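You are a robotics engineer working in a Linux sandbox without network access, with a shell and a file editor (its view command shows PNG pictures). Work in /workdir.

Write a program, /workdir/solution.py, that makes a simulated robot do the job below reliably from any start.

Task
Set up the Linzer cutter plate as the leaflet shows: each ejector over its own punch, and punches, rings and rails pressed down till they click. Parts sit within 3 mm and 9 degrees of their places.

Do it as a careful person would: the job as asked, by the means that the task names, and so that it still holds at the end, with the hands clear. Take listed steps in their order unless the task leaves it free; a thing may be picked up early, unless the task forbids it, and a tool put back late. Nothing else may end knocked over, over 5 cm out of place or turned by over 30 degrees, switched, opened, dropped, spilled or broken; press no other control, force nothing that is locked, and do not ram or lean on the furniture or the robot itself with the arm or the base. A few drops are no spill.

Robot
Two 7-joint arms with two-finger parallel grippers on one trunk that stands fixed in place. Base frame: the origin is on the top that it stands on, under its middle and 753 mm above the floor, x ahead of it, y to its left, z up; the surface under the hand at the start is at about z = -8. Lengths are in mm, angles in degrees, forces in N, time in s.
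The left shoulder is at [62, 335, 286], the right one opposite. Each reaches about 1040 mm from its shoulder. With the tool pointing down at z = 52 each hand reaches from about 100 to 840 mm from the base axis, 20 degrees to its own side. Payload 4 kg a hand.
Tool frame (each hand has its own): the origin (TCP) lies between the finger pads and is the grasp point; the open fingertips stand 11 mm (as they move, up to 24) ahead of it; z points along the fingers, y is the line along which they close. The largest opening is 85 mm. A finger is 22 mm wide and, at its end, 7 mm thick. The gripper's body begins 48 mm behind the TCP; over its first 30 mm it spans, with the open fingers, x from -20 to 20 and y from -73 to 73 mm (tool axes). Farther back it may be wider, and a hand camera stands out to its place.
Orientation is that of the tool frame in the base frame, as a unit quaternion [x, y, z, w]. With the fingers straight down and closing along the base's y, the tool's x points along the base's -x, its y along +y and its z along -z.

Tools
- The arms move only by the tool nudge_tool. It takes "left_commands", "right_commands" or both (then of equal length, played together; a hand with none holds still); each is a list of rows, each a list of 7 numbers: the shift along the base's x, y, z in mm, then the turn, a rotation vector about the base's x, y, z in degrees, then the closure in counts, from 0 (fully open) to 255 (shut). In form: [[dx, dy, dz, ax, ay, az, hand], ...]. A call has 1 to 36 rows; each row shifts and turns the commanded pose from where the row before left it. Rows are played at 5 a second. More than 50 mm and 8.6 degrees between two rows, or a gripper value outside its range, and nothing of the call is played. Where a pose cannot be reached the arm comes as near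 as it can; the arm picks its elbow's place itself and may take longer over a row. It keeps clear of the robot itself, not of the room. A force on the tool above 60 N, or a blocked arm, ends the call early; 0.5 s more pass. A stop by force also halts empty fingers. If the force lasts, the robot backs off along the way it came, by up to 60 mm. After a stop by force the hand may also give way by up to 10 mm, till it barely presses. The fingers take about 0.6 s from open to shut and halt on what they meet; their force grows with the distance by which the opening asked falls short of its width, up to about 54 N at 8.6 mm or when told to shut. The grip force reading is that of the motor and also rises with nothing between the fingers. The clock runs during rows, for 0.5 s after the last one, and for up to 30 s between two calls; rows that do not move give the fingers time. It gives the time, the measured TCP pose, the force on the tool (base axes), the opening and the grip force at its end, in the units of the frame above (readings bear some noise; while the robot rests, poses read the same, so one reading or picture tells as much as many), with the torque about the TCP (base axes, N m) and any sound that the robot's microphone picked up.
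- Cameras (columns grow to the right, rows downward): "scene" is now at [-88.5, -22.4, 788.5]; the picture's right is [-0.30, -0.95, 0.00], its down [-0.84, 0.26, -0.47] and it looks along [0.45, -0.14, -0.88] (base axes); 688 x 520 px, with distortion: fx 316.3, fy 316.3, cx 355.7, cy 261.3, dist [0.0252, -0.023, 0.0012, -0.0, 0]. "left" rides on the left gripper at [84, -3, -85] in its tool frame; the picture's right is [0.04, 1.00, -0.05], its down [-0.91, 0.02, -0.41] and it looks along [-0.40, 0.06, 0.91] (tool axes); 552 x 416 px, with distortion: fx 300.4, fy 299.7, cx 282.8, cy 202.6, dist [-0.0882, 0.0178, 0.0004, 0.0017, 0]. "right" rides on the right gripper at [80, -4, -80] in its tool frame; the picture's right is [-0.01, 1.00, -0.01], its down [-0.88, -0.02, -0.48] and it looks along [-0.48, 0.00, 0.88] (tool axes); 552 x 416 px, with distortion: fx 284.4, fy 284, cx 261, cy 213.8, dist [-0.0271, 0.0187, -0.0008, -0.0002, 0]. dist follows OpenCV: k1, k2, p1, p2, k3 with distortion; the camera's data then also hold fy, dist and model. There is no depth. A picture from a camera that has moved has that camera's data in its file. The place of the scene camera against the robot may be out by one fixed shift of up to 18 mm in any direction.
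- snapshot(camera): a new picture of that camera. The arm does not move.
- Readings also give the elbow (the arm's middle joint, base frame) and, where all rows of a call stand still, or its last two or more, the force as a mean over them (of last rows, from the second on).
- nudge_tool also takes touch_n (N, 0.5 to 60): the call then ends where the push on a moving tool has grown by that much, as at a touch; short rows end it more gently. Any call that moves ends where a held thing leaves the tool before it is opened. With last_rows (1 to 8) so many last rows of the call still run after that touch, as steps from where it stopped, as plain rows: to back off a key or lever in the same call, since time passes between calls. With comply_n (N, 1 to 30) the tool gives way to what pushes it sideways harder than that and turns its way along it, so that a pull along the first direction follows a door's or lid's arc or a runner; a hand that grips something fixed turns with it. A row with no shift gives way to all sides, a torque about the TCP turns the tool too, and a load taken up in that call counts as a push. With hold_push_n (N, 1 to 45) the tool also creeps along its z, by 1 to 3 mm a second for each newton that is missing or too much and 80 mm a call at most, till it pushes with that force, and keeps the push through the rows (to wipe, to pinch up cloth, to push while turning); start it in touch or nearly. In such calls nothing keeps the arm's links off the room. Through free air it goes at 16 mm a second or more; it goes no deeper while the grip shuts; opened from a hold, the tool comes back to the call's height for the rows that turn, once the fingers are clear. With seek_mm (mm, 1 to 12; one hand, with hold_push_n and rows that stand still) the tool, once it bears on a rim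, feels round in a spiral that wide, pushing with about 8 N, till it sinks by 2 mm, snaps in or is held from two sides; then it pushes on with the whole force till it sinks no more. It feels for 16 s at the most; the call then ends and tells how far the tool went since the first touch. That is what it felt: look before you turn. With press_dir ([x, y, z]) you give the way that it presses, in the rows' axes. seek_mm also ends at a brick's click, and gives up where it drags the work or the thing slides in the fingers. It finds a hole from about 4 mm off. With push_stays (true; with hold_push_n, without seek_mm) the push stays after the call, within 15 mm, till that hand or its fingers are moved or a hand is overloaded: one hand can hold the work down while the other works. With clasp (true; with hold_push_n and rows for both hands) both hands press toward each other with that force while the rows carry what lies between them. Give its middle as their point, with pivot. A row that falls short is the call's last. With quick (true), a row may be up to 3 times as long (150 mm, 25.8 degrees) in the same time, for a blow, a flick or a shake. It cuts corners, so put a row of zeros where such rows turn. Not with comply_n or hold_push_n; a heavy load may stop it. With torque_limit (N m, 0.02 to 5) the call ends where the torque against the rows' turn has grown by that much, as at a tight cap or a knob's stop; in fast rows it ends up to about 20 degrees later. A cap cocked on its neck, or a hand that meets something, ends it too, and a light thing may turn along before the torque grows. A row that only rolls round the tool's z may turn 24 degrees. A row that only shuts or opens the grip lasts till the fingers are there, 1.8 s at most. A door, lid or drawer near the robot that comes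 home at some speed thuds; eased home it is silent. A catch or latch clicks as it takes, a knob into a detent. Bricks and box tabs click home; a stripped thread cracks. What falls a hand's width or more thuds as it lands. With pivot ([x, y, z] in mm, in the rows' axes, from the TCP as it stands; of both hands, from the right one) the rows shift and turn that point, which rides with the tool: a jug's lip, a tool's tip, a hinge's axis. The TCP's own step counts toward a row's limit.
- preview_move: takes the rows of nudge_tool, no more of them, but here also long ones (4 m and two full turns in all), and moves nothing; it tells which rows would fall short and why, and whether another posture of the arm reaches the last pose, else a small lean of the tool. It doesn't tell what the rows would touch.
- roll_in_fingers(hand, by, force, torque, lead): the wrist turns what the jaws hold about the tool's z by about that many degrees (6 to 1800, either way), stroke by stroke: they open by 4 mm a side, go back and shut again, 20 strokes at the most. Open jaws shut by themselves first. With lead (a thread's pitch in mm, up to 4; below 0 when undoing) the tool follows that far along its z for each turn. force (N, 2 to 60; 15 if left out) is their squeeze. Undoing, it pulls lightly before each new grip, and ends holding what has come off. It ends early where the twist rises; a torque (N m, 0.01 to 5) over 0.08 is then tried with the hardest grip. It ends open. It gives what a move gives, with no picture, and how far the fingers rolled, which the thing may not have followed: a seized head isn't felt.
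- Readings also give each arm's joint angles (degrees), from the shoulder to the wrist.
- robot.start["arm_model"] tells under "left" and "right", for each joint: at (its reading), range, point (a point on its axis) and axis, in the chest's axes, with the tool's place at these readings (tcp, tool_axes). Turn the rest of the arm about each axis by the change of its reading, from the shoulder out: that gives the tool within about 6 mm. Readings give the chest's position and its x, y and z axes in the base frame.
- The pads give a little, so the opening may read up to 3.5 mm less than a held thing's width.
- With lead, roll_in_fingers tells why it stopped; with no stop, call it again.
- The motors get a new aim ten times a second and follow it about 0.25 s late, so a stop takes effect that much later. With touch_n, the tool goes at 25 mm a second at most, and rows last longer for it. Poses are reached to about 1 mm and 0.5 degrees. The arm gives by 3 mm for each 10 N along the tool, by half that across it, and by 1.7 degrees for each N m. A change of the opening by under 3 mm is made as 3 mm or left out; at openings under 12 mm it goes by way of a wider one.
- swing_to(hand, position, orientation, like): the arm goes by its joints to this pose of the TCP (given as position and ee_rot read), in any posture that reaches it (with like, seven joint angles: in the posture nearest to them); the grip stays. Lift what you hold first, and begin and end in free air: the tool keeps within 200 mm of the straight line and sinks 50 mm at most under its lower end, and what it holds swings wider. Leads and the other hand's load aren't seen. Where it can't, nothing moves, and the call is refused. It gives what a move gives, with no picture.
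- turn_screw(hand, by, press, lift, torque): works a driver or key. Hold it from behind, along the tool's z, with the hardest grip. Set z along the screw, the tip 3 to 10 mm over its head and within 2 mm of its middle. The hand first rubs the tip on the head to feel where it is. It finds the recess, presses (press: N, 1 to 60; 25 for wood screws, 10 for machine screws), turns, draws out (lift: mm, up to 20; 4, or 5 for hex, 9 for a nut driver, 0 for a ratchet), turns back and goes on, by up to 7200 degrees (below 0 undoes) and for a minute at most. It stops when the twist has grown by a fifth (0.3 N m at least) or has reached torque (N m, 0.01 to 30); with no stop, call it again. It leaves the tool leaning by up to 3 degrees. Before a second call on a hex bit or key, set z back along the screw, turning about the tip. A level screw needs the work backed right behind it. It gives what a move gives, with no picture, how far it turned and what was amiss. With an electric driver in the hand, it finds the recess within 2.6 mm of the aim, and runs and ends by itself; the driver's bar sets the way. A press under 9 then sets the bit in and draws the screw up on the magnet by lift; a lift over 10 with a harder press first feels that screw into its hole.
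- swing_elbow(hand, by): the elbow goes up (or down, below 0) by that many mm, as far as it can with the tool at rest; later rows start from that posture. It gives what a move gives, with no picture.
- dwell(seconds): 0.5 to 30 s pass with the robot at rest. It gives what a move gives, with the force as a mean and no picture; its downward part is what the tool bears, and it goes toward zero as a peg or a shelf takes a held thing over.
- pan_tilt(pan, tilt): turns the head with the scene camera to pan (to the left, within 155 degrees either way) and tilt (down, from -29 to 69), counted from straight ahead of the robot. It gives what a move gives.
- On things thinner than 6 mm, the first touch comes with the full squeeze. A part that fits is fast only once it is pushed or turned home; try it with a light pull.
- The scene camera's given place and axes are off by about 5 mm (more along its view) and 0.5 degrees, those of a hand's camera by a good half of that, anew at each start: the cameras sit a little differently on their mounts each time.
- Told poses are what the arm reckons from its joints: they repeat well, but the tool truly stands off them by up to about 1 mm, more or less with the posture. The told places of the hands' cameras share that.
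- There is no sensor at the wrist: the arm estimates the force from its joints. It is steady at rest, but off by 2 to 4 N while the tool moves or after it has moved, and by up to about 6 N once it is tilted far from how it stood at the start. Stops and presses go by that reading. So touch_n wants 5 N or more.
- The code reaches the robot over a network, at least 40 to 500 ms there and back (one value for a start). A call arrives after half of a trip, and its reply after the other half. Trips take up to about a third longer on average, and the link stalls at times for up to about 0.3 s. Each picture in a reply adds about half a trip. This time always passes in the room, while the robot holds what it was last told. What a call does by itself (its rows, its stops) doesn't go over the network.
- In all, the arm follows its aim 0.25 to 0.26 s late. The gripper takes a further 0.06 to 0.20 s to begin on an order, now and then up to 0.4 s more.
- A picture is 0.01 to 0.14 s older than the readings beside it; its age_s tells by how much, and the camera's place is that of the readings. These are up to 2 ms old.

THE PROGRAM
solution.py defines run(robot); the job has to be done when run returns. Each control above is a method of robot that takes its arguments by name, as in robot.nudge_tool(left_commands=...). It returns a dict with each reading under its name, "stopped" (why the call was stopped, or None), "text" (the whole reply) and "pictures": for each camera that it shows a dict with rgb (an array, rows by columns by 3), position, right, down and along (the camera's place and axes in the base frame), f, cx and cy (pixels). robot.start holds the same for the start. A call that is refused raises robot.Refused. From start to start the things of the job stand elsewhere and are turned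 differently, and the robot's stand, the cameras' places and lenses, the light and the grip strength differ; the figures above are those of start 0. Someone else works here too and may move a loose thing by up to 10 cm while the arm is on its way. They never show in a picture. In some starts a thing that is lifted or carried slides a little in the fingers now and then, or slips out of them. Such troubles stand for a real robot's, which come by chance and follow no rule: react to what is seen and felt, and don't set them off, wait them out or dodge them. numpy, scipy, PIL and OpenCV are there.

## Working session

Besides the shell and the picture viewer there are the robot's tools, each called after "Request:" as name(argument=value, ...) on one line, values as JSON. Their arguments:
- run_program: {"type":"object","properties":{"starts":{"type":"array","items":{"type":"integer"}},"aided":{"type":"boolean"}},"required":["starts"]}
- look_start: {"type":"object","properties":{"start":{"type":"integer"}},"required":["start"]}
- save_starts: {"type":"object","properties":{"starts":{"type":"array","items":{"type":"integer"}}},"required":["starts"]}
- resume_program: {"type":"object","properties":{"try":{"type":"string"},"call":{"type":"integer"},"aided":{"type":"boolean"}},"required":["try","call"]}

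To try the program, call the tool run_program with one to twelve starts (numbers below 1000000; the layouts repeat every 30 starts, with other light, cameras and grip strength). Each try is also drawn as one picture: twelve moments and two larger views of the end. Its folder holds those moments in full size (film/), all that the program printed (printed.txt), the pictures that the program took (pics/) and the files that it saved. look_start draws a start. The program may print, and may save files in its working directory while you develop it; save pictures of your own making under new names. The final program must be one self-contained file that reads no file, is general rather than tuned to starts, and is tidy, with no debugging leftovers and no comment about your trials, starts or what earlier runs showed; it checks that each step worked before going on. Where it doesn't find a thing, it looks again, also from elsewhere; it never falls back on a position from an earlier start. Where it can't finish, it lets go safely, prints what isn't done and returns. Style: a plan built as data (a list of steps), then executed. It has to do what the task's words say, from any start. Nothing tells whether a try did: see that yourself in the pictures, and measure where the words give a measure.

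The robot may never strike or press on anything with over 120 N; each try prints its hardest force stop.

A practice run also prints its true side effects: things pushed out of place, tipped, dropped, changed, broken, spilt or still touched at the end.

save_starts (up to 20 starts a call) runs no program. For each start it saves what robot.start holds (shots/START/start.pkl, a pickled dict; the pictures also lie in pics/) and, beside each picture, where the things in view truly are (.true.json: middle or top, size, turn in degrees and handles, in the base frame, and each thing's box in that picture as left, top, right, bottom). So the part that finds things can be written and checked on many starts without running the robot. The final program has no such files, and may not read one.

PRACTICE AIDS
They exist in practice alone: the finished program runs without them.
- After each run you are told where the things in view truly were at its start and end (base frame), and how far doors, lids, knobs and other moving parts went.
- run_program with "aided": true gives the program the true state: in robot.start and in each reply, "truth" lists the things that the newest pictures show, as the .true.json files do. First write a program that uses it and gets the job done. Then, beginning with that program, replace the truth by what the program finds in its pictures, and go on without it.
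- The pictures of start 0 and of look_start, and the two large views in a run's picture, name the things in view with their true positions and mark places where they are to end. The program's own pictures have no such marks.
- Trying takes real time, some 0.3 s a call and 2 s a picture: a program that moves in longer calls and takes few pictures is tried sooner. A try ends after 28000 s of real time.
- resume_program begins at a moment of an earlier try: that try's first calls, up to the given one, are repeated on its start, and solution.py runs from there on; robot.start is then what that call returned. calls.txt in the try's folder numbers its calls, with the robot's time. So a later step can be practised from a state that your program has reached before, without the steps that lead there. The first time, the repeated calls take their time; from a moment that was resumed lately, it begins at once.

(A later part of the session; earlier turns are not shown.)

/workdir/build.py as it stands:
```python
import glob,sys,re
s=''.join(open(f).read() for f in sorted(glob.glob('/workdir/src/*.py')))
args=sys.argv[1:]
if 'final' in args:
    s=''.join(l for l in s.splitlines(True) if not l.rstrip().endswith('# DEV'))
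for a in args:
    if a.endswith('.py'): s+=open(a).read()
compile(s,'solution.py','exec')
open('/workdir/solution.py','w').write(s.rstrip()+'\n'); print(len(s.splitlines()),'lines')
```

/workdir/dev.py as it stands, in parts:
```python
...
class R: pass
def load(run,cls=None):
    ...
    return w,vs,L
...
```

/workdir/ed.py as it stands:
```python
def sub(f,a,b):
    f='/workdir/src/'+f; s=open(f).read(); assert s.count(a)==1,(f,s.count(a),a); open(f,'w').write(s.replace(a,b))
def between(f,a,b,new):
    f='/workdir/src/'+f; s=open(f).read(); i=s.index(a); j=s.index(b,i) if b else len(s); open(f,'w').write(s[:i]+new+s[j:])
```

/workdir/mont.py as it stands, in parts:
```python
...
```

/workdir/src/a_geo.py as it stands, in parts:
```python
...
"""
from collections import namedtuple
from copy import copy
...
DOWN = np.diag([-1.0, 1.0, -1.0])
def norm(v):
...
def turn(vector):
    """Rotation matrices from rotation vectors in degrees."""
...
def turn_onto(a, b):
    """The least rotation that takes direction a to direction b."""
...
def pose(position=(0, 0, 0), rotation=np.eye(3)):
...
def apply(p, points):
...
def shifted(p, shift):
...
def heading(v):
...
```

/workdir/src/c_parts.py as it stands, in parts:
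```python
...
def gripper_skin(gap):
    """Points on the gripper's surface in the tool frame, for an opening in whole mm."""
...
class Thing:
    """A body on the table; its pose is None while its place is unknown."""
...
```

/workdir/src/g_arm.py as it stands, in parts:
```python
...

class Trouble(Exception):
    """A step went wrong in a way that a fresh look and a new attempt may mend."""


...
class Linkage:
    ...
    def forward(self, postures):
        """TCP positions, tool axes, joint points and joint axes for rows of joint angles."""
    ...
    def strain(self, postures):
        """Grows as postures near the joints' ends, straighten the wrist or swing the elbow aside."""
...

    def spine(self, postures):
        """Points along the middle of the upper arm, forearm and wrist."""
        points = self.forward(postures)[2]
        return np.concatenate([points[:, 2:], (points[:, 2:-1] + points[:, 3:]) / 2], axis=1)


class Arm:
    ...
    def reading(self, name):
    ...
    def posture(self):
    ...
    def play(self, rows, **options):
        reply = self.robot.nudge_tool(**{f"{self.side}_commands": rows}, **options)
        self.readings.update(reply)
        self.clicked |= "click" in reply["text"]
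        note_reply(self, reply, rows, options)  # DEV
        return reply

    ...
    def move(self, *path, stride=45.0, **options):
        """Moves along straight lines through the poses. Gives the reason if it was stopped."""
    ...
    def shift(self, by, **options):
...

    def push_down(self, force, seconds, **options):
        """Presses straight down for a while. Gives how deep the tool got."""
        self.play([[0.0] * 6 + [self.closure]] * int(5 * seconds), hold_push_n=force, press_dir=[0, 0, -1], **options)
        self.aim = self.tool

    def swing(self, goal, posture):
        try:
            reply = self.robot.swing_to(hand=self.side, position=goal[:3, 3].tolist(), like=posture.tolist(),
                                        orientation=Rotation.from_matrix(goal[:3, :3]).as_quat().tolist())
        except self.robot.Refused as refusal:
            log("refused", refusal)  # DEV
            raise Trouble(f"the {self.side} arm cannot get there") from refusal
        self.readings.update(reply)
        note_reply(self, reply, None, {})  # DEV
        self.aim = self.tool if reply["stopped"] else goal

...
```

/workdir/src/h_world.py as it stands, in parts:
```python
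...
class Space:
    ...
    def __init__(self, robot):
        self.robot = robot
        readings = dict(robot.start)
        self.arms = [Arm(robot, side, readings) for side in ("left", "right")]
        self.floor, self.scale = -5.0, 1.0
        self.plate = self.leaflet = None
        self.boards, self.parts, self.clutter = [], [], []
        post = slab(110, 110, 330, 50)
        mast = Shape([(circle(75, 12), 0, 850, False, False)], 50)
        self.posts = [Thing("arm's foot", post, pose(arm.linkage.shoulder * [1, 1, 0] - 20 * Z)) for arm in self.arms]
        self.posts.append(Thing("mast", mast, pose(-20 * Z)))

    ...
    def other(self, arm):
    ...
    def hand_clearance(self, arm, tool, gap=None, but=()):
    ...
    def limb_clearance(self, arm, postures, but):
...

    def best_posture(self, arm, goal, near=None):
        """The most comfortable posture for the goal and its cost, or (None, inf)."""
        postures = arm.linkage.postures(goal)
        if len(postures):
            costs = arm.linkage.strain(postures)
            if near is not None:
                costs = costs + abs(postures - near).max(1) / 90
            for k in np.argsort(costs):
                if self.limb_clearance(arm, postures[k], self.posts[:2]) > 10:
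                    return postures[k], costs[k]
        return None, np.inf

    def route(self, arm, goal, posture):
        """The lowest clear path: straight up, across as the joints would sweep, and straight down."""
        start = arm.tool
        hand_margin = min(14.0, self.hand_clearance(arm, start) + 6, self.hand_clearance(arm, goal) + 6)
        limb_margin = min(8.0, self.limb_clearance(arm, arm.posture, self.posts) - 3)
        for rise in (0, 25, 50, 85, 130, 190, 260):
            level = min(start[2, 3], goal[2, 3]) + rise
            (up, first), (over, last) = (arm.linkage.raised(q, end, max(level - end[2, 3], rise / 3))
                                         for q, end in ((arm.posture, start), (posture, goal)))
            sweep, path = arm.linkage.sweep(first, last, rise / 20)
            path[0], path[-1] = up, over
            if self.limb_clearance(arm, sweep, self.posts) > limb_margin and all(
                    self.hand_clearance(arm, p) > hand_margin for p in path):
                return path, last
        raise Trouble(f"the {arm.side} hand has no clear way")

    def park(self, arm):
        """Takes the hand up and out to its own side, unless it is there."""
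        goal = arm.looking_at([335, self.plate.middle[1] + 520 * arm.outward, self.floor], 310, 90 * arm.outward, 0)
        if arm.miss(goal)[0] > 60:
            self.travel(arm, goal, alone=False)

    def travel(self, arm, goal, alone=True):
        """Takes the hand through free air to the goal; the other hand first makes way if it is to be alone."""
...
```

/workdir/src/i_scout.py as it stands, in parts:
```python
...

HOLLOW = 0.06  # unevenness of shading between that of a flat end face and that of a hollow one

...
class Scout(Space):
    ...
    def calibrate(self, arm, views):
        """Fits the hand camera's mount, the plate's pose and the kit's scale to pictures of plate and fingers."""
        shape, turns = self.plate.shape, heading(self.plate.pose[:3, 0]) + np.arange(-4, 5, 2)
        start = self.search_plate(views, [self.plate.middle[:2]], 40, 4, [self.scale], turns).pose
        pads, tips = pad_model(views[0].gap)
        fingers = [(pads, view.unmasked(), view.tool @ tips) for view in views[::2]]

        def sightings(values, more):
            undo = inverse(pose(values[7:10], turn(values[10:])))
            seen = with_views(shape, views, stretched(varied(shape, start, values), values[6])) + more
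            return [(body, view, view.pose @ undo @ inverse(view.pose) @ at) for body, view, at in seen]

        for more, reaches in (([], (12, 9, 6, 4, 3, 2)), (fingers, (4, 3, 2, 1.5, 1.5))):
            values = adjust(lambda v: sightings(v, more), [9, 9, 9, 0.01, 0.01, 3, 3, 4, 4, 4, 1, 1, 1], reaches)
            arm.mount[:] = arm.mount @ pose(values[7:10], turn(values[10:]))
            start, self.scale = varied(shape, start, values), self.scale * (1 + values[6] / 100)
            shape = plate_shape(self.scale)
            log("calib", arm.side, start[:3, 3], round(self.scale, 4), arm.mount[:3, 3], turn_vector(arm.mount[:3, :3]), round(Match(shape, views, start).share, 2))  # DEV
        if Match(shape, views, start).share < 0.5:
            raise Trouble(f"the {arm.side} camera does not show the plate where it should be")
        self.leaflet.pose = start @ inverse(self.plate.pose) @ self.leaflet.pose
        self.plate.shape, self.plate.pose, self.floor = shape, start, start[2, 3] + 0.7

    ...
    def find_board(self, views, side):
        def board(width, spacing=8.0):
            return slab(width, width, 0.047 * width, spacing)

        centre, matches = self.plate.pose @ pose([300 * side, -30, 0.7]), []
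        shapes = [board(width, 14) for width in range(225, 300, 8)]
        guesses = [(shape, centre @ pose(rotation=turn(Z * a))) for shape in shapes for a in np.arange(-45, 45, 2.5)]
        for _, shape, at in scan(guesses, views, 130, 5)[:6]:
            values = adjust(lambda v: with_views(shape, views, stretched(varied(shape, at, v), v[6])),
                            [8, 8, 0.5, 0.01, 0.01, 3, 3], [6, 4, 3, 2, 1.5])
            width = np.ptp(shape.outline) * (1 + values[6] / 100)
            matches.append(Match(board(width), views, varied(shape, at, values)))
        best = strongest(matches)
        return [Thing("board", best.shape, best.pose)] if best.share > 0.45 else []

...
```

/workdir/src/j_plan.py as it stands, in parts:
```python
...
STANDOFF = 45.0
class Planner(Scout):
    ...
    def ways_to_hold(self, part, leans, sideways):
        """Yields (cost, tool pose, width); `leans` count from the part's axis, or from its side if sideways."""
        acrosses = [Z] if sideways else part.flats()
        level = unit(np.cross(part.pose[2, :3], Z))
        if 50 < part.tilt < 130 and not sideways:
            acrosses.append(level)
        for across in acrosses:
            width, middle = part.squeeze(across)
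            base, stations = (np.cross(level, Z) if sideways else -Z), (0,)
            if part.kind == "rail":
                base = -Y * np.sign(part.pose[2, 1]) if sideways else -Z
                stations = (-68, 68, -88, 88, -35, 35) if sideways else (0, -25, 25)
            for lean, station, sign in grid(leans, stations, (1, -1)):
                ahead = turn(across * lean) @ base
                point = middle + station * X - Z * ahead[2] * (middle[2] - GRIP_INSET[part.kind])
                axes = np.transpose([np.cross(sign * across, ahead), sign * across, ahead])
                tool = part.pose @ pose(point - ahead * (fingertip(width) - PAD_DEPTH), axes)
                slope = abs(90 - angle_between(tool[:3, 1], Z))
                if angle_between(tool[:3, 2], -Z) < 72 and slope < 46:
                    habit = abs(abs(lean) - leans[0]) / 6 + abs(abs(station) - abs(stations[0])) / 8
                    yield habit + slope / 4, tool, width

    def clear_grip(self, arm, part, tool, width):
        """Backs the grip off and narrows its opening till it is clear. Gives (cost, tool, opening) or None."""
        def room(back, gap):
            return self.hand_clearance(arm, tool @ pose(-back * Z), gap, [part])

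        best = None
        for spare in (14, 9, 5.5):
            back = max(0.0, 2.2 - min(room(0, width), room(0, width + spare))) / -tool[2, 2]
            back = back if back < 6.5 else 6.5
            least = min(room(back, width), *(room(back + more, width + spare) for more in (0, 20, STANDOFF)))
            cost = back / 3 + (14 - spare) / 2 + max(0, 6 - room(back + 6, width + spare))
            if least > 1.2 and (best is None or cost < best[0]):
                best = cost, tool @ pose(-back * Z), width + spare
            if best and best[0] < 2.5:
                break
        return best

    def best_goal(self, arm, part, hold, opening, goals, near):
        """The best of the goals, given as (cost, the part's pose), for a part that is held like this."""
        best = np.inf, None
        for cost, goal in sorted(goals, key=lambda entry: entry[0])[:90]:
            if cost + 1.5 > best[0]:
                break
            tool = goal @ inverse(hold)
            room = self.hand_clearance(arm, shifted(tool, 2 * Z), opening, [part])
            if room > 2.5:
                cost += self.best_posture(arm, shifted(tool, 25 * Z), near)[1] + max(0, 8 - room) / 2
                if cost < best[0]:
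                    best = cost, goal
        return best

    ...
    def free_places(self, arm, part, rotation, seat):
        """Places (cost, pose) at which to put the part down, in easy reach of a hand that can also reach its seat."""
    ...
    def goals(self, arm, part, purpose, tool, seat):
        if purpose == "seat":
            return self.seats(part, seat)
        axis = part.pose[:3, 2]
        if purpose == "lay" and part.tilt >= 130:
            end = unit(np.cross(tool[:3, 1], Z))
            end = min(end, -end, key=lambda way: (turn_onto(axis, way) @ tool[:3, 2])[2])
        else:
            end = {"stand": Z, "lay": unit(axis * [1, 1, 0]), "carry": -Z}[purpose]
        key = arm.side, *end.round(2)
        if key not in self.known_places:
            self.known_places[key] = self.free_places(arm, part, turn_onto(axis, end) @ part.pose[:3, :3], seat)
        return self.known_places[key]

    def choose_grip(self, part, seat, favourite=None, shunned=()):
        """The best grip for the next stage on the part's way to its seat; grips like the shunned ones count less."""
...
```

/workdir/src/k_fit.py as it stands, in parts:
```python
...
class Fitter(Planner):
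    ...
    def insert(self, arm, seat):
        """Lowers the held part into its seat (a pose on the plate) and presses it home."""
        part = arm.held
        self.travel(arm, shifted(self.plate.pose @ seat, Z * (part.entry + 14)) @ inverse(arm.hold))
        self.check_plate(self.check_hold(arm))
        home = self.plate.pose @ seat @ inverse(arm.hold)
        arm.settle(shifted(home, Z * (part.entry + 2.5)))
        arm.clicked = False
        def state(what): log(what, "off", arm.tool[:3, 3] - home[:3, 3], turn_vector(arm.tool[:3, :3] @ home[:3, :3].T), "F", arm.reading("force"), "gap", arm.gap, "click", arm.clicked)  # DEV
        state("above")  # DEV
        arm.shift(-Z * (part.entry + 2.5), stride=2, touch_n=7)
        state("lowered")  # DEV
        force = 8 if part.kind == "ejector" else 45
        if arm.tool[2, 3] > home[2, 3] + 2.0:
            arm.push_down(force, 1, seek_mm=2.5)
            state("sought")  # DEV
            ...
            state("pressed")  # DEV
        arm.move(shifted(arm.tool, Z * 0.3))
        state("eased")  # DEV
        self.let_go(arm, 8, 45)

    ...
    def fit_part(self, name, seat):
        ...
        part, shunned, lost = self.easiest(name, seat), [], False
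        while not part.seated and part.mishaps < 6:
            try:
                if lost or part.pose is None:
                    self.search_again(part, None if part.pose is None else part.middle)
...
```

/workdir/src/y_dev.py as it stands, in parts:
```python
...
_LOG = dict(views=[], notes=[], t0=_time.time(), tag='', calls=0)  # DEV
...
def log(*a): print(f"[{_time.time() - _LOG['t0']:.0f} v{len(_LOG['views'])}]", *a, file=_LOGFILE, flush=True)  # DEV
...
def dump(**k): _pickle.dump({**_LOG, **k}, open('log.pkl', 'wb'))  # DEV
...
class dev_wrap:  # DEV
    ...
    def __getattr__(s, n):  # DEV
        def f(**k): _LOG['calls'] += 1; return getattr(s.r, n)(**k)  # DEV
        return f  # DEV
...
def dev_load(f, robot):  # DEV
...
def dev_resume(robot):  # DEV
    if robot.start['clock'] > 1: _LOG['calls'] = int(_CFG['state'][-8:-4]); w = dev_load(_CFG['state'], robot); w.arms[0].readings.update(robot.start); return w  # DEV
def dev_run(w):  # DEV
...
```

```bash
cd /workdir; du -sh runs/009_start1; grep -v -e travel -e calib runs/009_start1/log.txt | sed -n '12,75p' | cut -c1-420
```

```text
831M	runs/009_start1
[126 v14] assign star punch [253. 281.  26.] 0.64 1.5 [(0.47, 0.5)]
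[126 v14] ===== star punch in its pocket call 47
[126 v14] grip star punch tilt 1 seat right cost 1.4 w 24.8 open 38.8 z [-0.01 -0.01 -1.  ] x [ 0.97  0.23 -0.01] goal [357.  57.  14.]
[147 v16] inspect star punch right {'star punch': (0.59, 1.29), 'heart punch': (0.39, 0.21), 'diamond punch': (0.44, 0.4)} moved [0.1  0.4  0.88] [0.59, 0.6]
[147 v16] ends star punch 1 [0.14213521808207924, None]
[147 v16] grip star punch tilt 1 seat right cost 1.2 w 24.8 open 38.8 z [-0.02  0.01 -1.  ] x [ 0.92 -0.39 -0.02] goal [357.  57.  14.]
[149 v17] standoff 0.7 343 [ 0.09 -0.01  0.14] [253.62 281.46  26.82]
[152 v17]   reply right 6 {'touch_n': 12} 137.3 [254.  279.9  48.3] F [ 0.3 -0.2 -0.2] gap 38.8 []
[153 v17] closed star punch 24.7 expected 24.8 F [ 0.3 -0.3  0.1] 79.0
[158 v18] hold star punch 0.73 124 [-0.25 -0.05 -0.12] [-0.29  0.89  0.17] gap 24.7
[158 v18] hold star punch 0.71 122 [-3.14  0.17  3.93] [ 0.15  4.66 -0.33] gap 24.7
[158 v18] plate 0.8 1665 [ 0.39 -0.2   0.03] -0.07
[160 v18] above off [-0.22  0.1   7.75] [ 0.04  0.22 -0.08] F [-0.8  0.3 -0.4] gap 24.7 click False
[162 v18]   reply right 4 {'touch_n': 7} 149.4 [357.4  55.6  51.8] F [-1.  -0.2  2.3] gap 24.7 []
[162 v18] lowered off [-0.12  0.5   1.55] [ 0.04  0.22 -0.08] F [-1.  -0.2  2.3] gap 24.7 click False
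[164 v18]   reply right 10 {'hold_push_n': 45, 'press_dir': [0, 0, -1]} 152.3 [357.6  55.2  50.5] F [ -9.8 -11.7  44.9] gap 24.7 ['heard: snap']
[164 v18] pressed off [0.08 0.1  0.25] [ 0.04  0.22 -0.08] F [ -9.8 -11.7  44.9] gap 24.7 click False
[165 v18] eased off [0.08 0.1  0.25] [ 0.04  0.22 -0.08] F [ -9.3 -11.2  43.2] gap 24.7 click False
[169 v19] plate 0.81 1785 [-0.43 -0.89 -0.22] 0.09
[169 v19] seated? star punch 0.71 [-0.77 -0.1   0.36] [-0.57  1.45  0.24] click False
[169 v19] ===== heart punch in its pocket call 74
[171 v19] grip heart punch tilt 87 lay left cost 1.8 w 25.2 open 39.2 z [ 0.05 -0.   -1.  ] x [ 1.   -0.06  0.05] goal [335. 192.  23.]
[176 v19]   reply right swing {} 169.5 [ 336.8 -493.4  207.8] F [-0.2  0.  -0.2] gap 85.1 []
[184 v21] inspect heart punch left {'heart punch': (0.65, 1.51), 'diamond punch': (0.48, 0.65)} moved [ 0.06 10.05 -3.28] [0.63, 0.66]
[184 v21] ends heart punch 89 [0.03724487823333647, 0.14774140234471622]
[187 v21] grip heart punch tilt 91 lay left cost 6.7 w 23.0 open 37.0 z [ 0.01 -0.   -1.  ] x [ 1.   -0.05  0.01] goal [365. 190.  19.]
[190 v22] standoff 0.68 342 [ 0.01  0.03 -0.25] [465.51 201.19  20.86]
[195 v22]   reply left 7 {'touch_n': 12} 196.2 [464.9 204.   37.1] F [-0.2  0.6  0.2] gap 37.6 []
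[196 v22] closed heart punch 22.8 expected 23.0 F [-0.2  0.4  0.6] 79.1
[201 v23] hold heart punch 0.77 116 [-0.16  0.21  0.16] [ 0.22  1.62 -0.03] gap 22.8
[201 v23] hold heart punch 0.79 119 [-0.71  0.22  0.74] [ 0.07  1.39 -0.04] gap 22.8
[205 v23]   reply left 4 {'touch_n': 7} 205.9 [349.1 193.6  37.9] F [-0.2 -0.5  0.2] gap 22.8 ["stopped in row 4 (left hand): the force on the tool changed by as much as was asked; the commanded pose now lies on the row's line, as far along as the tool got"]
[210 v23] grip heart punch tilt 90 lay left cost 5.6 w 23.0 open 37.0 z [ 0. -0. -1.] x [ 1.   -0.05  0.  ] goal [365. 190.  19.]
[220 v25] inspect heart punch left {'heart punch': (0.63, 1.43), 'diamond punch': (0.39, 0.18)} moved [-0.33  0.18 -0.4 ] [0.57, 0.69]
[220 v25] ends heart punch 89 [0.043769751554503356, 0.12432439576874729]
[222 v25] grip heart punch tilt 91 lay left cost 5.6 w 23.1 open 37.1 z [ 0.02 -0.   -1.  ] x [ 1.   -0.03  0.02] goal [365. 191.  19.]
[226 v26] standoff 0.67 343 [ 0.03  0.   -0.12] [348.62 190.93  20.68]
[230 v26]   reply left 6 {'touch_n': 12} 239.1 [348.3 192.6  36.7] F [ 0.1 -0.2 -0.1] gap 37.6 []
[231 v26] closed heart punch 23.2 expected 23.1 F [ 0.2 -0.3  0. ] 78.8
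[236 v27] hold heart punch 0.73 106 [-0.12  0.36  0.11] [0.17 1.51 0.35] gap 23.2
[236 v27] hold heart punch 0.75 112 [-0.65  0.38  0.65] [-0.11  1.35  0.32] gap 23.2
[238 v27]   reply left 4 {'touch_n': 7} 247.7 [349.6 194.3  37.1] F [-1.   1.1  6.1] gap 23.2 []
[244 v27] grip heart punch tilt 90 lay left cost 5.6 w 23.1 open 37.1 z [ 0. -0. -1.] x [ 1.   -0.04  0.  ] goal [365. 191.  19.]
[253 v29] inspect heart punch left {'heart punch': (0.61, 1.34), 'diamond punch': (0.38, 0.16)} moved [ 0.02  0.11 -0.17] [0.56, 0.66]
[253 v29] ends heart punch 90 [0.047570202071577736, 0.1323497577735524]
[255 v29] grip heart punch tilt 90 lay left cost 5.6 w 23.1 open 37.1 z [-0.01  0.   -1.  ] x [ 1.   -0.02 -0.01] goal [365. 191.  19.]
[258 v30] standoff 0.7 343 [-0.05 -0.03 -0.03] [349.3  191.62  20.68]
[261 v30]   reply left 7 {'touch_n': 12} 279.4 [349.8 194.2  37. ] F [-0.6  0.9 -0.1] gap 36.9 []
[263 v30] closed heart punch 22.8 expected 23.1 F [-0.4  0.9  0. ] 78.6
[267 v31] hold heart punch 0.76 114 [0.26 0.01 0.36] [-0.11  1.99  0.23] gap 22.8
[267 v31] hold heart punch 0.78 121 [-0.35 -0.01  1.08] [-0.23  1.9   0.22] gap 22.8
[270 v31]   reply left 4 {'touch_n': 7} 288.2 [350.3 194.7  37.4] F [ 0.6  1.  -0.7] gap 22.8 ["stopped in row 4 (left hand): the force on the tool changed by as much as was asked; the commanded pose now lies on the row's line, as far along as the tool got"]
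[275 v31] grip heart punch tilt 90 lay left cost 5.6 w 23.1 open 37.1 z [-0.  0. -1.] x [ 1.   -0.02 -0.  ] goal [365. 191.  19.]
[284 v33] inspect heart punch left {'heart punch': (0.63, 1.42), 'diamond punch': (0.37, 0.12)} moved [-0.24  0.07 -0.12] [0.56, 0.69]
[284 v33] ends heart punch 89 [0.04451149587705403, 0.1288391176659561]
[286 v33] grip heart punch tilt 91 lay left cost 7.5 w 22.3 open 36.3 z [ 0.01 -0.12 -0.99] x [ 1.   -0.    0.01] goal [365. 191.  19.]
[289 v34] standoff 0.74 331 [ 0.   -0.12  0.06] [349.33 192.28  20.59]
[294 v34]   reply left 6 {'touch_n': 12} 321.8 [348.8 197.9  39.6] F [ 1.4 -0.2  0.1] gap 36.9 []
[296 v34] closed heart punch 22.4 expected 22.3 F [ 1.4 -0.4  0.5] 78.8
[300 v35] hold heart punch 0.75 104 [-0.41  0.33  0.02] [-0.03  1.47 -0.82] gap 22.4
[300 v35] hold heart punch 0.76 107 [-0.77  0.36  0.4 ] [-0.31  1.51 -0.87] gap 22.4
[303 v35]   reply left 4 {'touch_n': 7} 330.7 [349.3 197.6  40.3] F [-0.3  0.7  1.3] gap 22.4 ["stopped in row 4 (left hand): the force on the tool changed by as much as was asked; the commanded pose now lies on the row's line, as far along as the tool got"]
[308 v35] grip heart punch tilt 90 lay left cost 5.6 w 23.1 open 37.1 z [ 0. -0. -1.] x [ 1.   -0.01  0.  ] goal [365. 191.  19.]
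[317 v37] inspect heart punch left {'heart punch': (0.62, 1.38), 'diamond punch': (0.4, 0.23)} moved [ 0.82  0.37 -0.32] [0.57, 0.66]
```

```bash
cd /workdir && f=runs/009_start1/log.txt; grep -B1 -m1 "reply right swing" $f | cut -c1-250; grep -B3 TROUBLE $f | cut -c1-230 | head -34; grep " hold heart" $f | awk 'NR%2==1{a=$0; s=$6} NR%2==0{ if ($6-s>0.05 || s<0.6) {print a; print $0}}' | cut -c1-150 | head -24
```

```text
[22 v4] travel right [ 334.13 -253.37  202.24] 14 [  33.   12.    0.  118.   18.   61. -133.] [ 58.  41. 106.   1. -52.  13.  72.]
[26 v4]   reply right swing {} 42.9 [ 334.  -253.5  202.2] F [ 0.2  1.  -0.4] gap 85.1 []
[905 v106]   reply left 7 {'touch_n': 12} 1059.0 [349.2 192.9  37.5] F [0.  0.  1.6] gap 37.2 []
[906 v106] closed heart punch 22.8 expected 23.1 F [-0.1 -0.1  1.6] 78.9
[909 v106]   reply left 6 {} 1063.3 [349.3 192.8  67.7] F [ 0.2 -0.1 -1.5] gap 0.0 ['stopped in row 1 (left hand): the held thing left the tool; the commanded pose is now the measured one']
[909 v106] TROUBLE the left hand was stopped on its way: stopped in row 1 (left hand): the held thing left the tool; the commanded pose is now the measured one
--
[5659 v580]   reply left 7 {'touch_n': 12} 6283.6 [348.1 193.8  36.9] F [-0.7  0.  -0.2] gap 36.9 []
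[5661 v580] closed heart punch 22.8 expected 23.1 F [-0.7  0.   0. ] 78.9
[5665 v580]   reply left 4 {} 6288.7 [349.9 193.9  62.8] F [-1.9  1.4  0.4] gap 0.0 ['stopped in row 4 (left hand): the held thing left the tool; the commanded pose is now the measured one']
[5665 v580] TROUBLE the left hand was stopped on its way: stopped in row 4 (left hand): the held thing left the tool; the commanded pose is now the measured one
--
[6062 v622]   reply left 7 {'touch_n': 12} 6736.2 [350.6 194.2  36.2] F [-1.4  0.7  0.8] gap 37.6 []
[6064 v622] closed heart punch 23.2 expected 23.1 F [-1.5  0.3  2.1] 78.8
[6066 v622]   reply left 4 {} 6740.4 [351.  194.3  61.3] F [-1.9  1.8 -1. ] gap 0.0 ['stopped in row 1 (left hand): the held thing left the tool; the commanded pose is now the measured one']
[6066 v622] TROUBLE the left hand was stopped on its way: stopped in row 1 (left hand): the held thing left the tool; the commanded pose is now the measured one
--
[8081 v852]   reply left 7 {'touch_n': 12} 9081.8 [349.1 194.5  36.5] F [-1.6  0.3  0.4] gap 37.6 []
[8083 v852] closed heart punch 23.2 expected 23.1 F [-1.8  0.8 -0.2] 78.8
[8086 v852]   reply left 6 {} 9086.1 [349.8 193.7  67.4] F [-1.3  0.6 -0.3] gap 0.0 ['stopped in row 1 (left hand): the held thing left the tool; the commanded pose is now the measured one']
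[8086 v852] TROUBLE the left hand was stopped on its way: stopped in row 1 (left hand): the held thing left the tool; the commanded pose is now the measured one
--
[8113 v855] travel right [238.84 225.64  93.65] 25 [ 60.  52.   0.  69. -25.  67. -64.] [-4.  1. -8. -1.  7. -1. -5.]
[8114 v856] preview right hand would fall short: row 23, 24 (row 23: the arm would meet the other arm; short by 1.0 mm and 4.0 degrees; no clear posture reaches the last pose from here; it does with the tool turned by [-
[8115 v856] refused it found no way there; nothing moved
[8115 v856] TROUBLE the right arm cannot get there
--
[8122 v856] travel right [238.84 225.64  93.65] 2 [ 60.  52.   0.  69. -25.  67. -64.] [-4.  1. -8. -1.  7. -1. -4.]
[8123 v857] preview right hand would fall short: row 23, 24 (row 23: the arm would meet the other arm; short by 1.0 mm and 4.0 degrees; no clear posture reaches the last pose from here; it does with the tool turned by [-
[8124 v857] refused it found no way there; nothing moved
[8124 v857] TROUBLE the right arm cannot get there
[554 v67] hold heart punch 0.72 105 [-0.13  0.04  0.04] [-0.05 -0.48  0.42] gap 22.8
[554 v67] hold heart punch 0.78 119 [-1.1  -0.08  0.73] [0.46 1.7  0.16] gap 22.8
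[656 v79] hold heart punch 0.73 110 [-0.42 -0.33 -0.08] [-0.33 -0.82  0.47] gap 23.2
[656 v79] hold heart punch 0.78 129 [-1.14 -0.53  0.4 ] [0.41 1.45 0.09] gap 23.2
[767 v91] hold heart punch 0.72 102 [-0.15  0.    0.2 ] [0.17 0.91 0.42] gap 22.8
[767 v91] hold heart punch 0.77 115 [-0.93 -0.06  1.04] [0.24 0.68 0.43] gap 22.8
[803 v95] hold heart punch 0.7 99 [-0.13 -0.05  0.  ] [-0.27 -0.86  0.49] gap 22.8
[803 v95] hold heart punch 0.76 114 [-0.93 -0.14  0.52] [-0.02  1.44  0.28] gap 22.8
[959 v113] hold heart punch 0.59 56 [ 0.09 -0.85  0.09] [-0.29  0.29  0.35] gap 22.4
[959 v113] hold heart punch 0.75 94 [-0.85 -1.09  2.01] [-0.31  2.53 -0.88] gap 22.4
[1000 v117] hold heart punch 0.69 94 [0.26 0.19 0.4 ] [0.16 1.25 0.35] gap 22.8
[1000 v117] hold heart punch 0.74 107 [-1.06  0.2   2.07] [-0.22 -1.72  0.4 ] gap 22.8
[1360 v157] hold heart punch 0.71 103 [-0.12  0.28  0.17] [0.15 1.06 0.74] gap 23.2
[1360 v157] hold heart punch 0.77 119 [-1.39  0.27  1.54] [-0.25 -2.34  0.53] gap 23.2
[1432 v165] hold heart punch 0.76 115 [-0.42  0.15  0.13] [0.22 2.3  0.11] gap 23.2
[1432 v165] hold heart punch 0.81 126 [-1.29  0.11  1.25] [0.38 2.42 0.  ] gap 23.2
[1469 v169] hold heart punch 0.73 102 [-0.12 -0.09  0.24] [ 0.08  1.87 -0.09] gap 22.8
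[1469 v169] hold heart punch 0.81 124 [-1.29 -0.17  1.88] [ 0.28  2.27 -0.02] gap 22.8
[1547 v177] hold heart punch 0.71 100 [-0.56 -0.07  0.07] [0.01 2.24 0.15] gap 23.2
[1547 v177] hold heart punch 0.82 128 [-2.15 -0.19  2.03] [0.52 2.17 0.32] gap 23.2
[1628 v185] hold heart punch 0.75 111 [-0.28  0.13  0.19] [0.17 2.18 0.26] gap 22.8
[1628 v185] hold heart punch 0.82 130 [-1.65 -0.    1.88] [1.01 2.07 0.61] gap 22.8
[1666 v189] hold heart punch 0.75 108 [-0.29 -0.12  0.2 ] [0.13 1.61 0.  ] gap 22.8
[1666 v189] hold heart punch 0.86 138 [-2.01 -0.25  2.43] [0.62 1.42 0.2 ] gap 22.8
```

```bash
cd /workdir && python3 - <<'EOF'
import pickle,shutil
f='runs/009_start1/log.pkl'; L=pickle.load(open(f,'rb')); L['views']=L['views'][:60]; L['notes']=[n for n in L['notes'] if n['n']<=60]; pickle.dump(L,open(f,'wb')); shutil.rmtree('runs/009_start1/pics',ignore_errors=True)
from ed import *
sub('y_dev.py',"def f(**k): _LOG['calls'] += 1; return","def f(**k): _LOG['calls'] += 1; assert _time.time() - _LOG['t0'] < 2700; return")
sub('g_arm.py','''self.clicked |= "click" in reply["text"]''','''self.clicked |= bool(re.search("heard.*(snap|click)", reply["text"]))''')
sub('a_geo.py','from collections','import re\nfrom collections')
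between('g_arm.py','    def push_down(','    def swing(','''    def push_down(self, force, seconds, **options):
        """Presses straight down for a while and eases off again. Gives the tool's pose under the full force."""
        self.play([[0.0] * 6 + [self.closure]] * int(5 * seconds), hold_push_n=force, press_dir=[0, 0, -1], **options)
        pressed = self.tool
        for _ in range(4):
            if self.reading("force")[2] > 4.5:
                self.shift(Z * GIVE * (self.reading("force")[2] - 1), stride=5)
                log("   ease", self.tool[:3, 3] - pressed[:3, 3], self.reading("force"))  # DEV
        self.aim = self.tool
        return pressed

''')
sub('g_arm.py','class Trouble(','GIVE = 0.3  # mm by which an arm yields to each newton along the tool\n\n\nclass Trouble(')
sub('g_arm.py','''        points = self.forward(postures)[2]
        return np.concatenate([points[:, 2:], (points[:, 2:-1] + points[:, 3:]) / 2], axis=1)
''','''        tcp, _, points, _ = self.forward(postures)
        if with_hand:
            points = np.concatenate([points, (0.3 * points[:, -1] + 0.7 * tcp)[:, None]], axis=1)
        return np.concatenate([points[:, 2:], (points[:, 1:-1] + points[:, 2:]) / 2], axis=1)
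''')
sub('g_arm.py','def spine(self, postures):','def spine(self, postures, with_hand=False):')
between('h_world.py','    def best_posture(','    def route(','''    def best_posture(self, arm, goal, near=None):
        """The most comfortable posture for the goal and its cost, or (None, inf)."""
        postures = arm.linkage.postures(goal)
        if len(postures):
            costs = arm.linkage.strain(postures)
            if near is not None:
                costs += abs(postures - near).max(1) / 90
            if self.other(arm) in self.parked:
                apart = norm(arm.linkage.spine(postures, True)[:, :, None] - self.parked[self.other(arm)]).min((1, 2))
                costs += np.maximum(0, 230 - apart) ** 2 / 300
            for k in np.argsort(costs):
                if self.limb_clearance(arm, postures[k], self.posts[:2]) > 10:
                    return postures[k], costs[k]
        return None, np.inf

''')
sub('h_world.py','''            self.travel(arm, goal, alone=False)
''','''            self.travel(arm, goal, alone=False)
        self.parked[arm] = arm.linkage.spine(arm.posture[None], True)[0]
''')
sub('h_world.py','self.boards, self.parts, self.clutter = [], [], []','self.boards, self.parts, self.clutter, self.parked = [], [], [], {}')
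sub('j_plan.py','''            self.known_places[key] = self.free_places(arm, part, turn_onto(axis, end) @ part.pose[:3, :3], seat)
        return self.known_places[key]
''','''            places = self.free_places(arm, part, turn_onto(axis, end) @ part.pose[:3, :3], seat)
            if purpose != "stand":
                places = [(cost + self.tipping_cost(part, at), at) for cost, at in places]
            self.known_places[key] = places
        return self.known_places[key]

    def tipping_cost(self, part, at):
        """How awkward it would be to take the part from this pose with the lean that tipping it by 90 degrees needs."""
        rotation = turn(Z * (heading(at[:3, 2] + 0.01 * at[:3, 0]) + 180)) @ turn(-30 * Y) @ DOWN
        tool = pose(apply(at, part.shape.middle) + 4 * Z, rotation) @ pose(-22 * Z)
        if self.hand_clearance(self.arms[0], tool, np.ptp(part.shape.outline) + 20, [part]) < 5:
            return np.inf
        return min(self.best_posture(arm, tool)[1] for arm in self.arms)
''')
sub('k_fit.py','''        while not part.seated and part.mishaps < 6:
            try:
''','''        for _ in range(10):
            if part.seated:
                break
            try:
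''')
sub('k_fit.py','''        arm.move(shifted(arm.tool, Z * 0.3))
        state("eased")  # DEV
''','')
EOF
ls runs/009_start1/ | head; python3 t5.py 1 2; echo '{"state":"/workdir/runs/009_start1/state0074.pkl"}' > cfg.json; sed -i "s/w.arms\[0\].readings.update(robot.start); return w/w.arms[0].readings.update(robot.start); w.__dict__.setdefault('parked', {}); return w/" src/y_dev.py; python3 build.py; sed -n '73,76p' runs/009_start1/calls.txt
```

```text
calls.txt
film
film.png
log.pkl
log.txt
printed.txt
solution.py
state0047.pkl
state0074.pkl
state5025.pkl
1 stap:seat r1/1 |heap:lay l2/3 stan r3/30 seat l2/0 |diap:stan r4/32 seat r1/0 |stae:seat l1/1 |heae:seat r5/11 |diae:seat l1/1 |rin:seat l2/1 |rin:seat l1/0 |rin:seat l5/2 |rai:hand r1/1 |rai:hand l2/5 
2 stap:seat l2/2 |heap:stan l6/30 seat l2/0 |diap:lay r18/30 stan r7/25 seat r1/0 |stae:seat l1/1 |heae:seat l1/0 |diae:seat r2/1 |rin:seat r2/17 |rin:seat l2/1 |rin:seat r1/0 |rai:hand l1/4 |rai:seat l4/1 
1660 lines
73 158.9 s nudge_tool
74 159.3 s snapshot
75 161.4 s preview_move
76 166.3 s nudge_tool
```

Request:
resume_program(try="009_start1", call=74, aided=true)

```text
start 1: the program ran to its end; ended at 591 s after 238 calls; force stops 0; side effects: none; picture: runs/010_start1/film.png
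truly, at the start (base frame, mm): star ejector middle [386.0, 337.0, 20.0], turned 65.0 degrees; heart ejector middle [240.0, 388.0, 20.0], turned -94.0 degrees; diamond ejector middle [411.0, 280.0, 20.0], turned 77.0 degrees; star punch middle [254.0, 280.0, 27.0], turned -130.0 degrees; fluted ring middle [315.0, -217.0, 27.0], turned -133.0 degrees; heart punch middle [465.0, 191.0, 24.0], turned -92.0 degrees; fluted ring middle [201.0, -233.0, 22.0], turned 21.0 degrees; diamond punch middle [230.0, 200.0, 23.0], turned 171.0 degrees; fluted ring middle [182.0, -133.0, 14.0], turned 29.0 degrees; roller rail middle [415.0, -274.0, 21.0], turned -104.0 degrees; roller rail middle [277.0, -352.0, 21.0], turned 74.0 degrees; cutter plate leaflet middle [600.0, -20.0, 136.0], turned -90.0 degrees; ring board middle [354.0, -293.0, 6.0], turned -90.0 degrees; punch board middle [359.0, 257.0, 6.0], turned -90.0 degrees; cutter plate middle [357.0, -18.0, 14.0], turned -90.0 degrees
truly, at the end (base frame, mm): star ejector middle [386.0, 337.0, 20.0], turned 65.0 degrees; heart ejector middle [240.0, 388.0, 20.0], turned -94.0 degrees; diamond ejector middle [411.0, 280.0, 20.0], turned 77.0 degrees; star punch middle [357.0, 55.0, 29.0], turned -162.0 degrees; fluted ring middle [315.0, -217.0, 27.0], turned -133.0 degrees; heart punch middle [351.0, 190.0, 20.0], turned -119.0 degrees; fluted ring middle [201.0, -233.0, 22.0], turned 21.0 degrees; diamond punch middle [230.0, 200.0, 23.0], turned 173.0 degrees; fluted ring middle [182.0, -133.0, 14.0], turned 29.0 degrees; roller rail middle [415.0, -274.0, 21.0], turned -104.0 degrees; roller rail middle [277.0, -352.0, 21.0], turned 74.0 degrees; punch board middle [359.0, 257.0, 6.0], turned -90.0 degrees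; green towel middle [297.0, -601.0, 26.0], its own corners [[333.0, -561.0, 4.0], [192.0, -643.0, 27.0], [317.0, -544.0, 2.0], [443.0, -579.0, 5.0]], 16% lying open; cutter plate middle [356.0, -19.0, 14.0], turned -90.0 degrees; ring board middle [354.0, -293.0, 6.0], turned -90.0 degrees; cutter plate leaflet middle [600.0, -20.0, 136.0], turned -90.0 degrees
NOT DONE heart punch
```

```bash
cd /workdir && grep " grip" runs/010_start1/log.txt | cut -c1-200 | sed -n '2p;4p;6p;8p'; cat >> dev.py <<'EOF'
def state(f):
    r=R(); w=dev_load(sorted(glob.glob('/workdir/runs/'+f))[-1],r); return w
EOF
cat > /tmp/m.py <<'EOF'
exec(open('dev.py').read())
w=state('010_start1/state*'); p=w.parts[1]; print(p.pose, p.middle, w.boards[0].pose[2,3]+w.boards[0].shape.height); w.known_places={}
for cost,tool,width in w.ways_to_hold(p,[60,-60],False):
    for arm in w.arms:
        c=w.clear_grip(arm,p,tool,width)
        print(arm.side,round(cost,1),round(width,1),tool[:3,2],tool[2,0].round(2),round(w.best_posture(arm,tool@pose(-15*Z))[1],1),c and round(c[0],1),round(w.hand_clearance(arm,tool,width+5.5,[p]),1))
EOF
python3 /tmp/m.py
```

```text
[135 v2] grip heart punch tilt 90 lay left cost 7.4 w 23.1 open 37.1 z [ 0.01 -0.   -1.  ] x [ 1.   -0.05  0.01] goal [362. 183.  19.]
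[177 v6] grip heart punch tilt 91 lay left cost 6.0 w 23.1 open 37.1 z [ 0.01 -0.   -1.  ] x [ 0.84 -0.54  0.01] goal [362. 183.  19.]
[219 v10] grip heart punch tilt 91 lay left cost 6.0 w 23.0 open 37.0 z [ 0.02 -0.01 -1.  ] x [ 0.84 -0.54  0.02] goal [362. 183.  19.]
[258 v14] grip heart punch tilt 90 lay left cost 6.0 w 23.0 open 37.0 z [ 0.01 -0.   -1.  ] x [ 0.85 -0.53  0.01] goal [362. 183.  19.]
[[ -0.32   0.36  -0.88 363.03]
 [ -0.59   0.65   0.48 183.46]
 [  0.74   0.67  -0.    20.84]
 [  0.     0.     0.     1.  ]] [350.25 190.49  20.82] 11.204997696344247
left 10.5 23.2 [ 0.72  0.27 -0.64] -0.37 inf None -6.3
right 10.5 23.2 [ 0.72  0.27 -0.64] -0.37 2.3 None -6.3
left 10.5 23.2 [ 0.72  0.27 -0.64] 0.37 inf None -6.3
right 10.5 23.2 [ 0.72  0.27 -0.64] 0.37 1.8 None -6.3
left 1.7 22.3 [ 0.39 -0.33 -0.86] -0.5 inf None -6.3
right 1.7 22.3 [ 0.39 -0.33 -0.86] -0.5 0.7 None -6.3
left 1.7 22.3 [ 0.39 -0.33 -0.86] 0.5 inf None -6.3
right 1.7 22.3 [ 0.39 -0.33 -0.86] 0.5 0.7 None -6.3
left 0.0 23.0 [ 0.44 -0.24 -0.87] 0.5 inf None -6.1
right 0.0 23.0 [ 0.44 -0.24 -0.87] 0.5 0.7 None -6.1
left 0.0 23.0 [ 0.44 -0.24 -0.87] -0.5 inf None -6.1
right 0.0 23.0 [ 0.44 -0.24 -0.87] -0.5 0.7 None -6.1
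```

```bash
cd /workdir && python3 - <<'EOF'
from ed import *
between('j_plan.py','    def clear_grip(','    def best_goal(','''    def clear_grip(self, arm, part, tool, width):
        """Raises the grip and narrows its opening till it is clear. Gives (cost, tool, opening) or None."""
        def room(lift, gap, back=0.0):
            return self.hand_clearance(arm, shifted(tool, lift * Z) @ pose(-back * Z), gap, [part])

        underside = apply(part.pose, part.shape.corners)[:, 2].min()
        above = apply(tool, gripper_skin(round(width)))[:, 2].min() - underside
        best, most = None, 6.5 + 5 * abs(tool[2, 0])
        for spare in (14, 9, 5.5):
            lift = np.clip(1.8 - min(room(4, width) - 4, room(4, width + spare) - 4, above + 0.4), 0, most)
            least = min(room(lift, width), *(room(lift, width + spare, back) for back in (0, 20, STANDOFF)))
            cost = lift / 3 + (14 - spare) / 2 + max(0, 6 - room(lift + 6, width + spare))
            if least > 1.0 and (best is None or cost < best[0]):
                best = cost, shifted(tool, lift * Z), width + spare
            if best and best[0] < 2.5:
                break
        return best

''')
sub('j_plan.py','habit + slope / 4,','habit + slope / 3,')
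sub('i_scout.py','Thing("board", best.shape, best.pose)','Thing("board", best.shape, shifted(best.pose, BEVEL * Z))')
sub('i_scout.py','[300 * side, -30, 0.7]','[300 * side, -30, 0]')
sub('i_scout.py','start[2, 3] + 0.7','start[2, 3] + BEVEL')
sub('i_scout.py','HOLLOW = 0.06 ','BEVEL = 0.7  # rounded edges make a slab look this much lower than it is\nHOLLOW = 0.075 ')
EOF
cat >> /tmp/m.py <<'EOF'
w.choose_grip(p,pose([0,0,14]))
EOF
python3 /tmp/m.py | tail -1; python3 t5.py 2 5; python3 build.py
```

```text
[1 v0] grip heart punch tilt 90 stand right cost 8.8 w 22.3 open 36.3 z [ 0.39 -0.33 -0.86] x [-0.79  0.37 -0.5 ] goal [350. 191.  11.]
2 stap:seat l2/2 |heap:stan l6/30 seat l2/0 |diap:lay r18/30 stan r6/30 seat r1/0 |stae:seat l1/1 |heae:seat l1/0 |diae:seat r2/1 |rin:seat r3/17 |rin:seat l2/1 |rin:seat r1/0 |rai:hand l1/4 |rai:seat l4/1 
5 stap:seat l1/2 |heap:stan l11/42 seat l1/0 |diap:lay l8/14 stan l6/30 seat l1/0 |stae:seat r3/1 |heae:seat l7/19 |diae:seat l1/1 |rin:seat r1/1 |rin:seat l2/2 |rin:seat l2/2 |rai:seat r3/0 |rai:hand l0/5 
1662 lines
```

Request:
resume_program(try="009_start1", call=74, aided=true)

```text
start 1: the program ran to its end; ended at 1167 s after 568 calls; force stops 0; side effects: none; picture: runs/011_start1/film.png
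truly, at the start (base frame, mm): star ejector middle [386.0, 337.0, 20.0], turned 65.0 degrees; heart ejector middle [240.0, 388.0, 20.0], turned -94.0 degrees; diamond ejector middle [411.0, 280.0, 20.0], turned 77.0 degrees; star punch middle [254.0, 280.0, 27.0], turned -130.0 degrees; fluted ring middle [315.0, -217.0, 27.0], turned -133.0 degrees; heart punch middle [465.0, 191.0, 24.0], turned -92.0 degrees; fluted ring middle [201.0, -233.0, 22.0], turned 21.0 degrees; diamond punch middle [230.0, 200.0, 23.0], turned 171.0 degrees; fluted ring middle [182.0, -133.0, 14.0], turned 29.0 degrees; roller rail middle [415.0, -274.0, 21.0], turned -104.0 degrees; roller rail middle [277.0, -352.0, 21.0], turned 74.0 degrees; cutter plate leaflet middle [600.0, -20.0, 136.0], turned -90.0 degrees; ring board middle [354.0, -293.0, 6.0], turned -90.0 degrees; punch board middle [359.0, 257.0, 6.0], turned -90.0 degrees; cutter plate middle [357.0, -18.0, 14.0], turned -90.0 degrees
truly, at the end (base frame, mm): star ejector middle [355.0, 51.0, 27.0], turned -18.0 degrees; heart ejector middle [354.0, -24.0, 27.0], turned -91.0 degrees; diamond ejector middle [353.0, -98.0, 27.0], turned 90.0 degrees; star punch middle [355.0, 51.0, 29.0], turned -162.0 degrees; fluted ring middle [355.0, 51.0, 29.0], turned 179.0 degrees; heart punch middle [353.0, -23.0, 29.0], turned -91.0 degrees; fluted ring middle [353.0, -97.0, 29.0], turned 59.0 degrees; diamond punch middle [353.0, -98.0, 29.0], turned -90.0 degrees; fluted ring middle [354.0, -24.0, 29.0], turned 89.0 degrees; roller rail middle [412.0, -24.0, 29.0], turned -90.0 degrees; roller rail middle [295.0, -23.0, 29.0], turned 90.0 degrees; cutter plate middle [354.0, -23.0, 14.0], turned -91.0 degrees; green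 towel middle [297.0, -601.0, 26.0], its own corners [[333.0, -561.0, 4.0], [192.0, -643.0, 27.0], [317.0, -544.0, 2.0], [443.0, -579.0, 5.0]], 16% lying open; punch board middle [359.0, 257.0, 6.0], turned -90.0 degrees; ring board middle [354.0, -293.0, 6.0], turned -90.0 degrees; cutter plate leaflet middle [600.0, -20.0, 136.0], turned -90.0 degrees
Trying again: the plate has moved.
Trying again: the plate has moved.
Trying again: the plate has moved.
Trying again: the plate has moved.
Trying again: the plate has moved.
```

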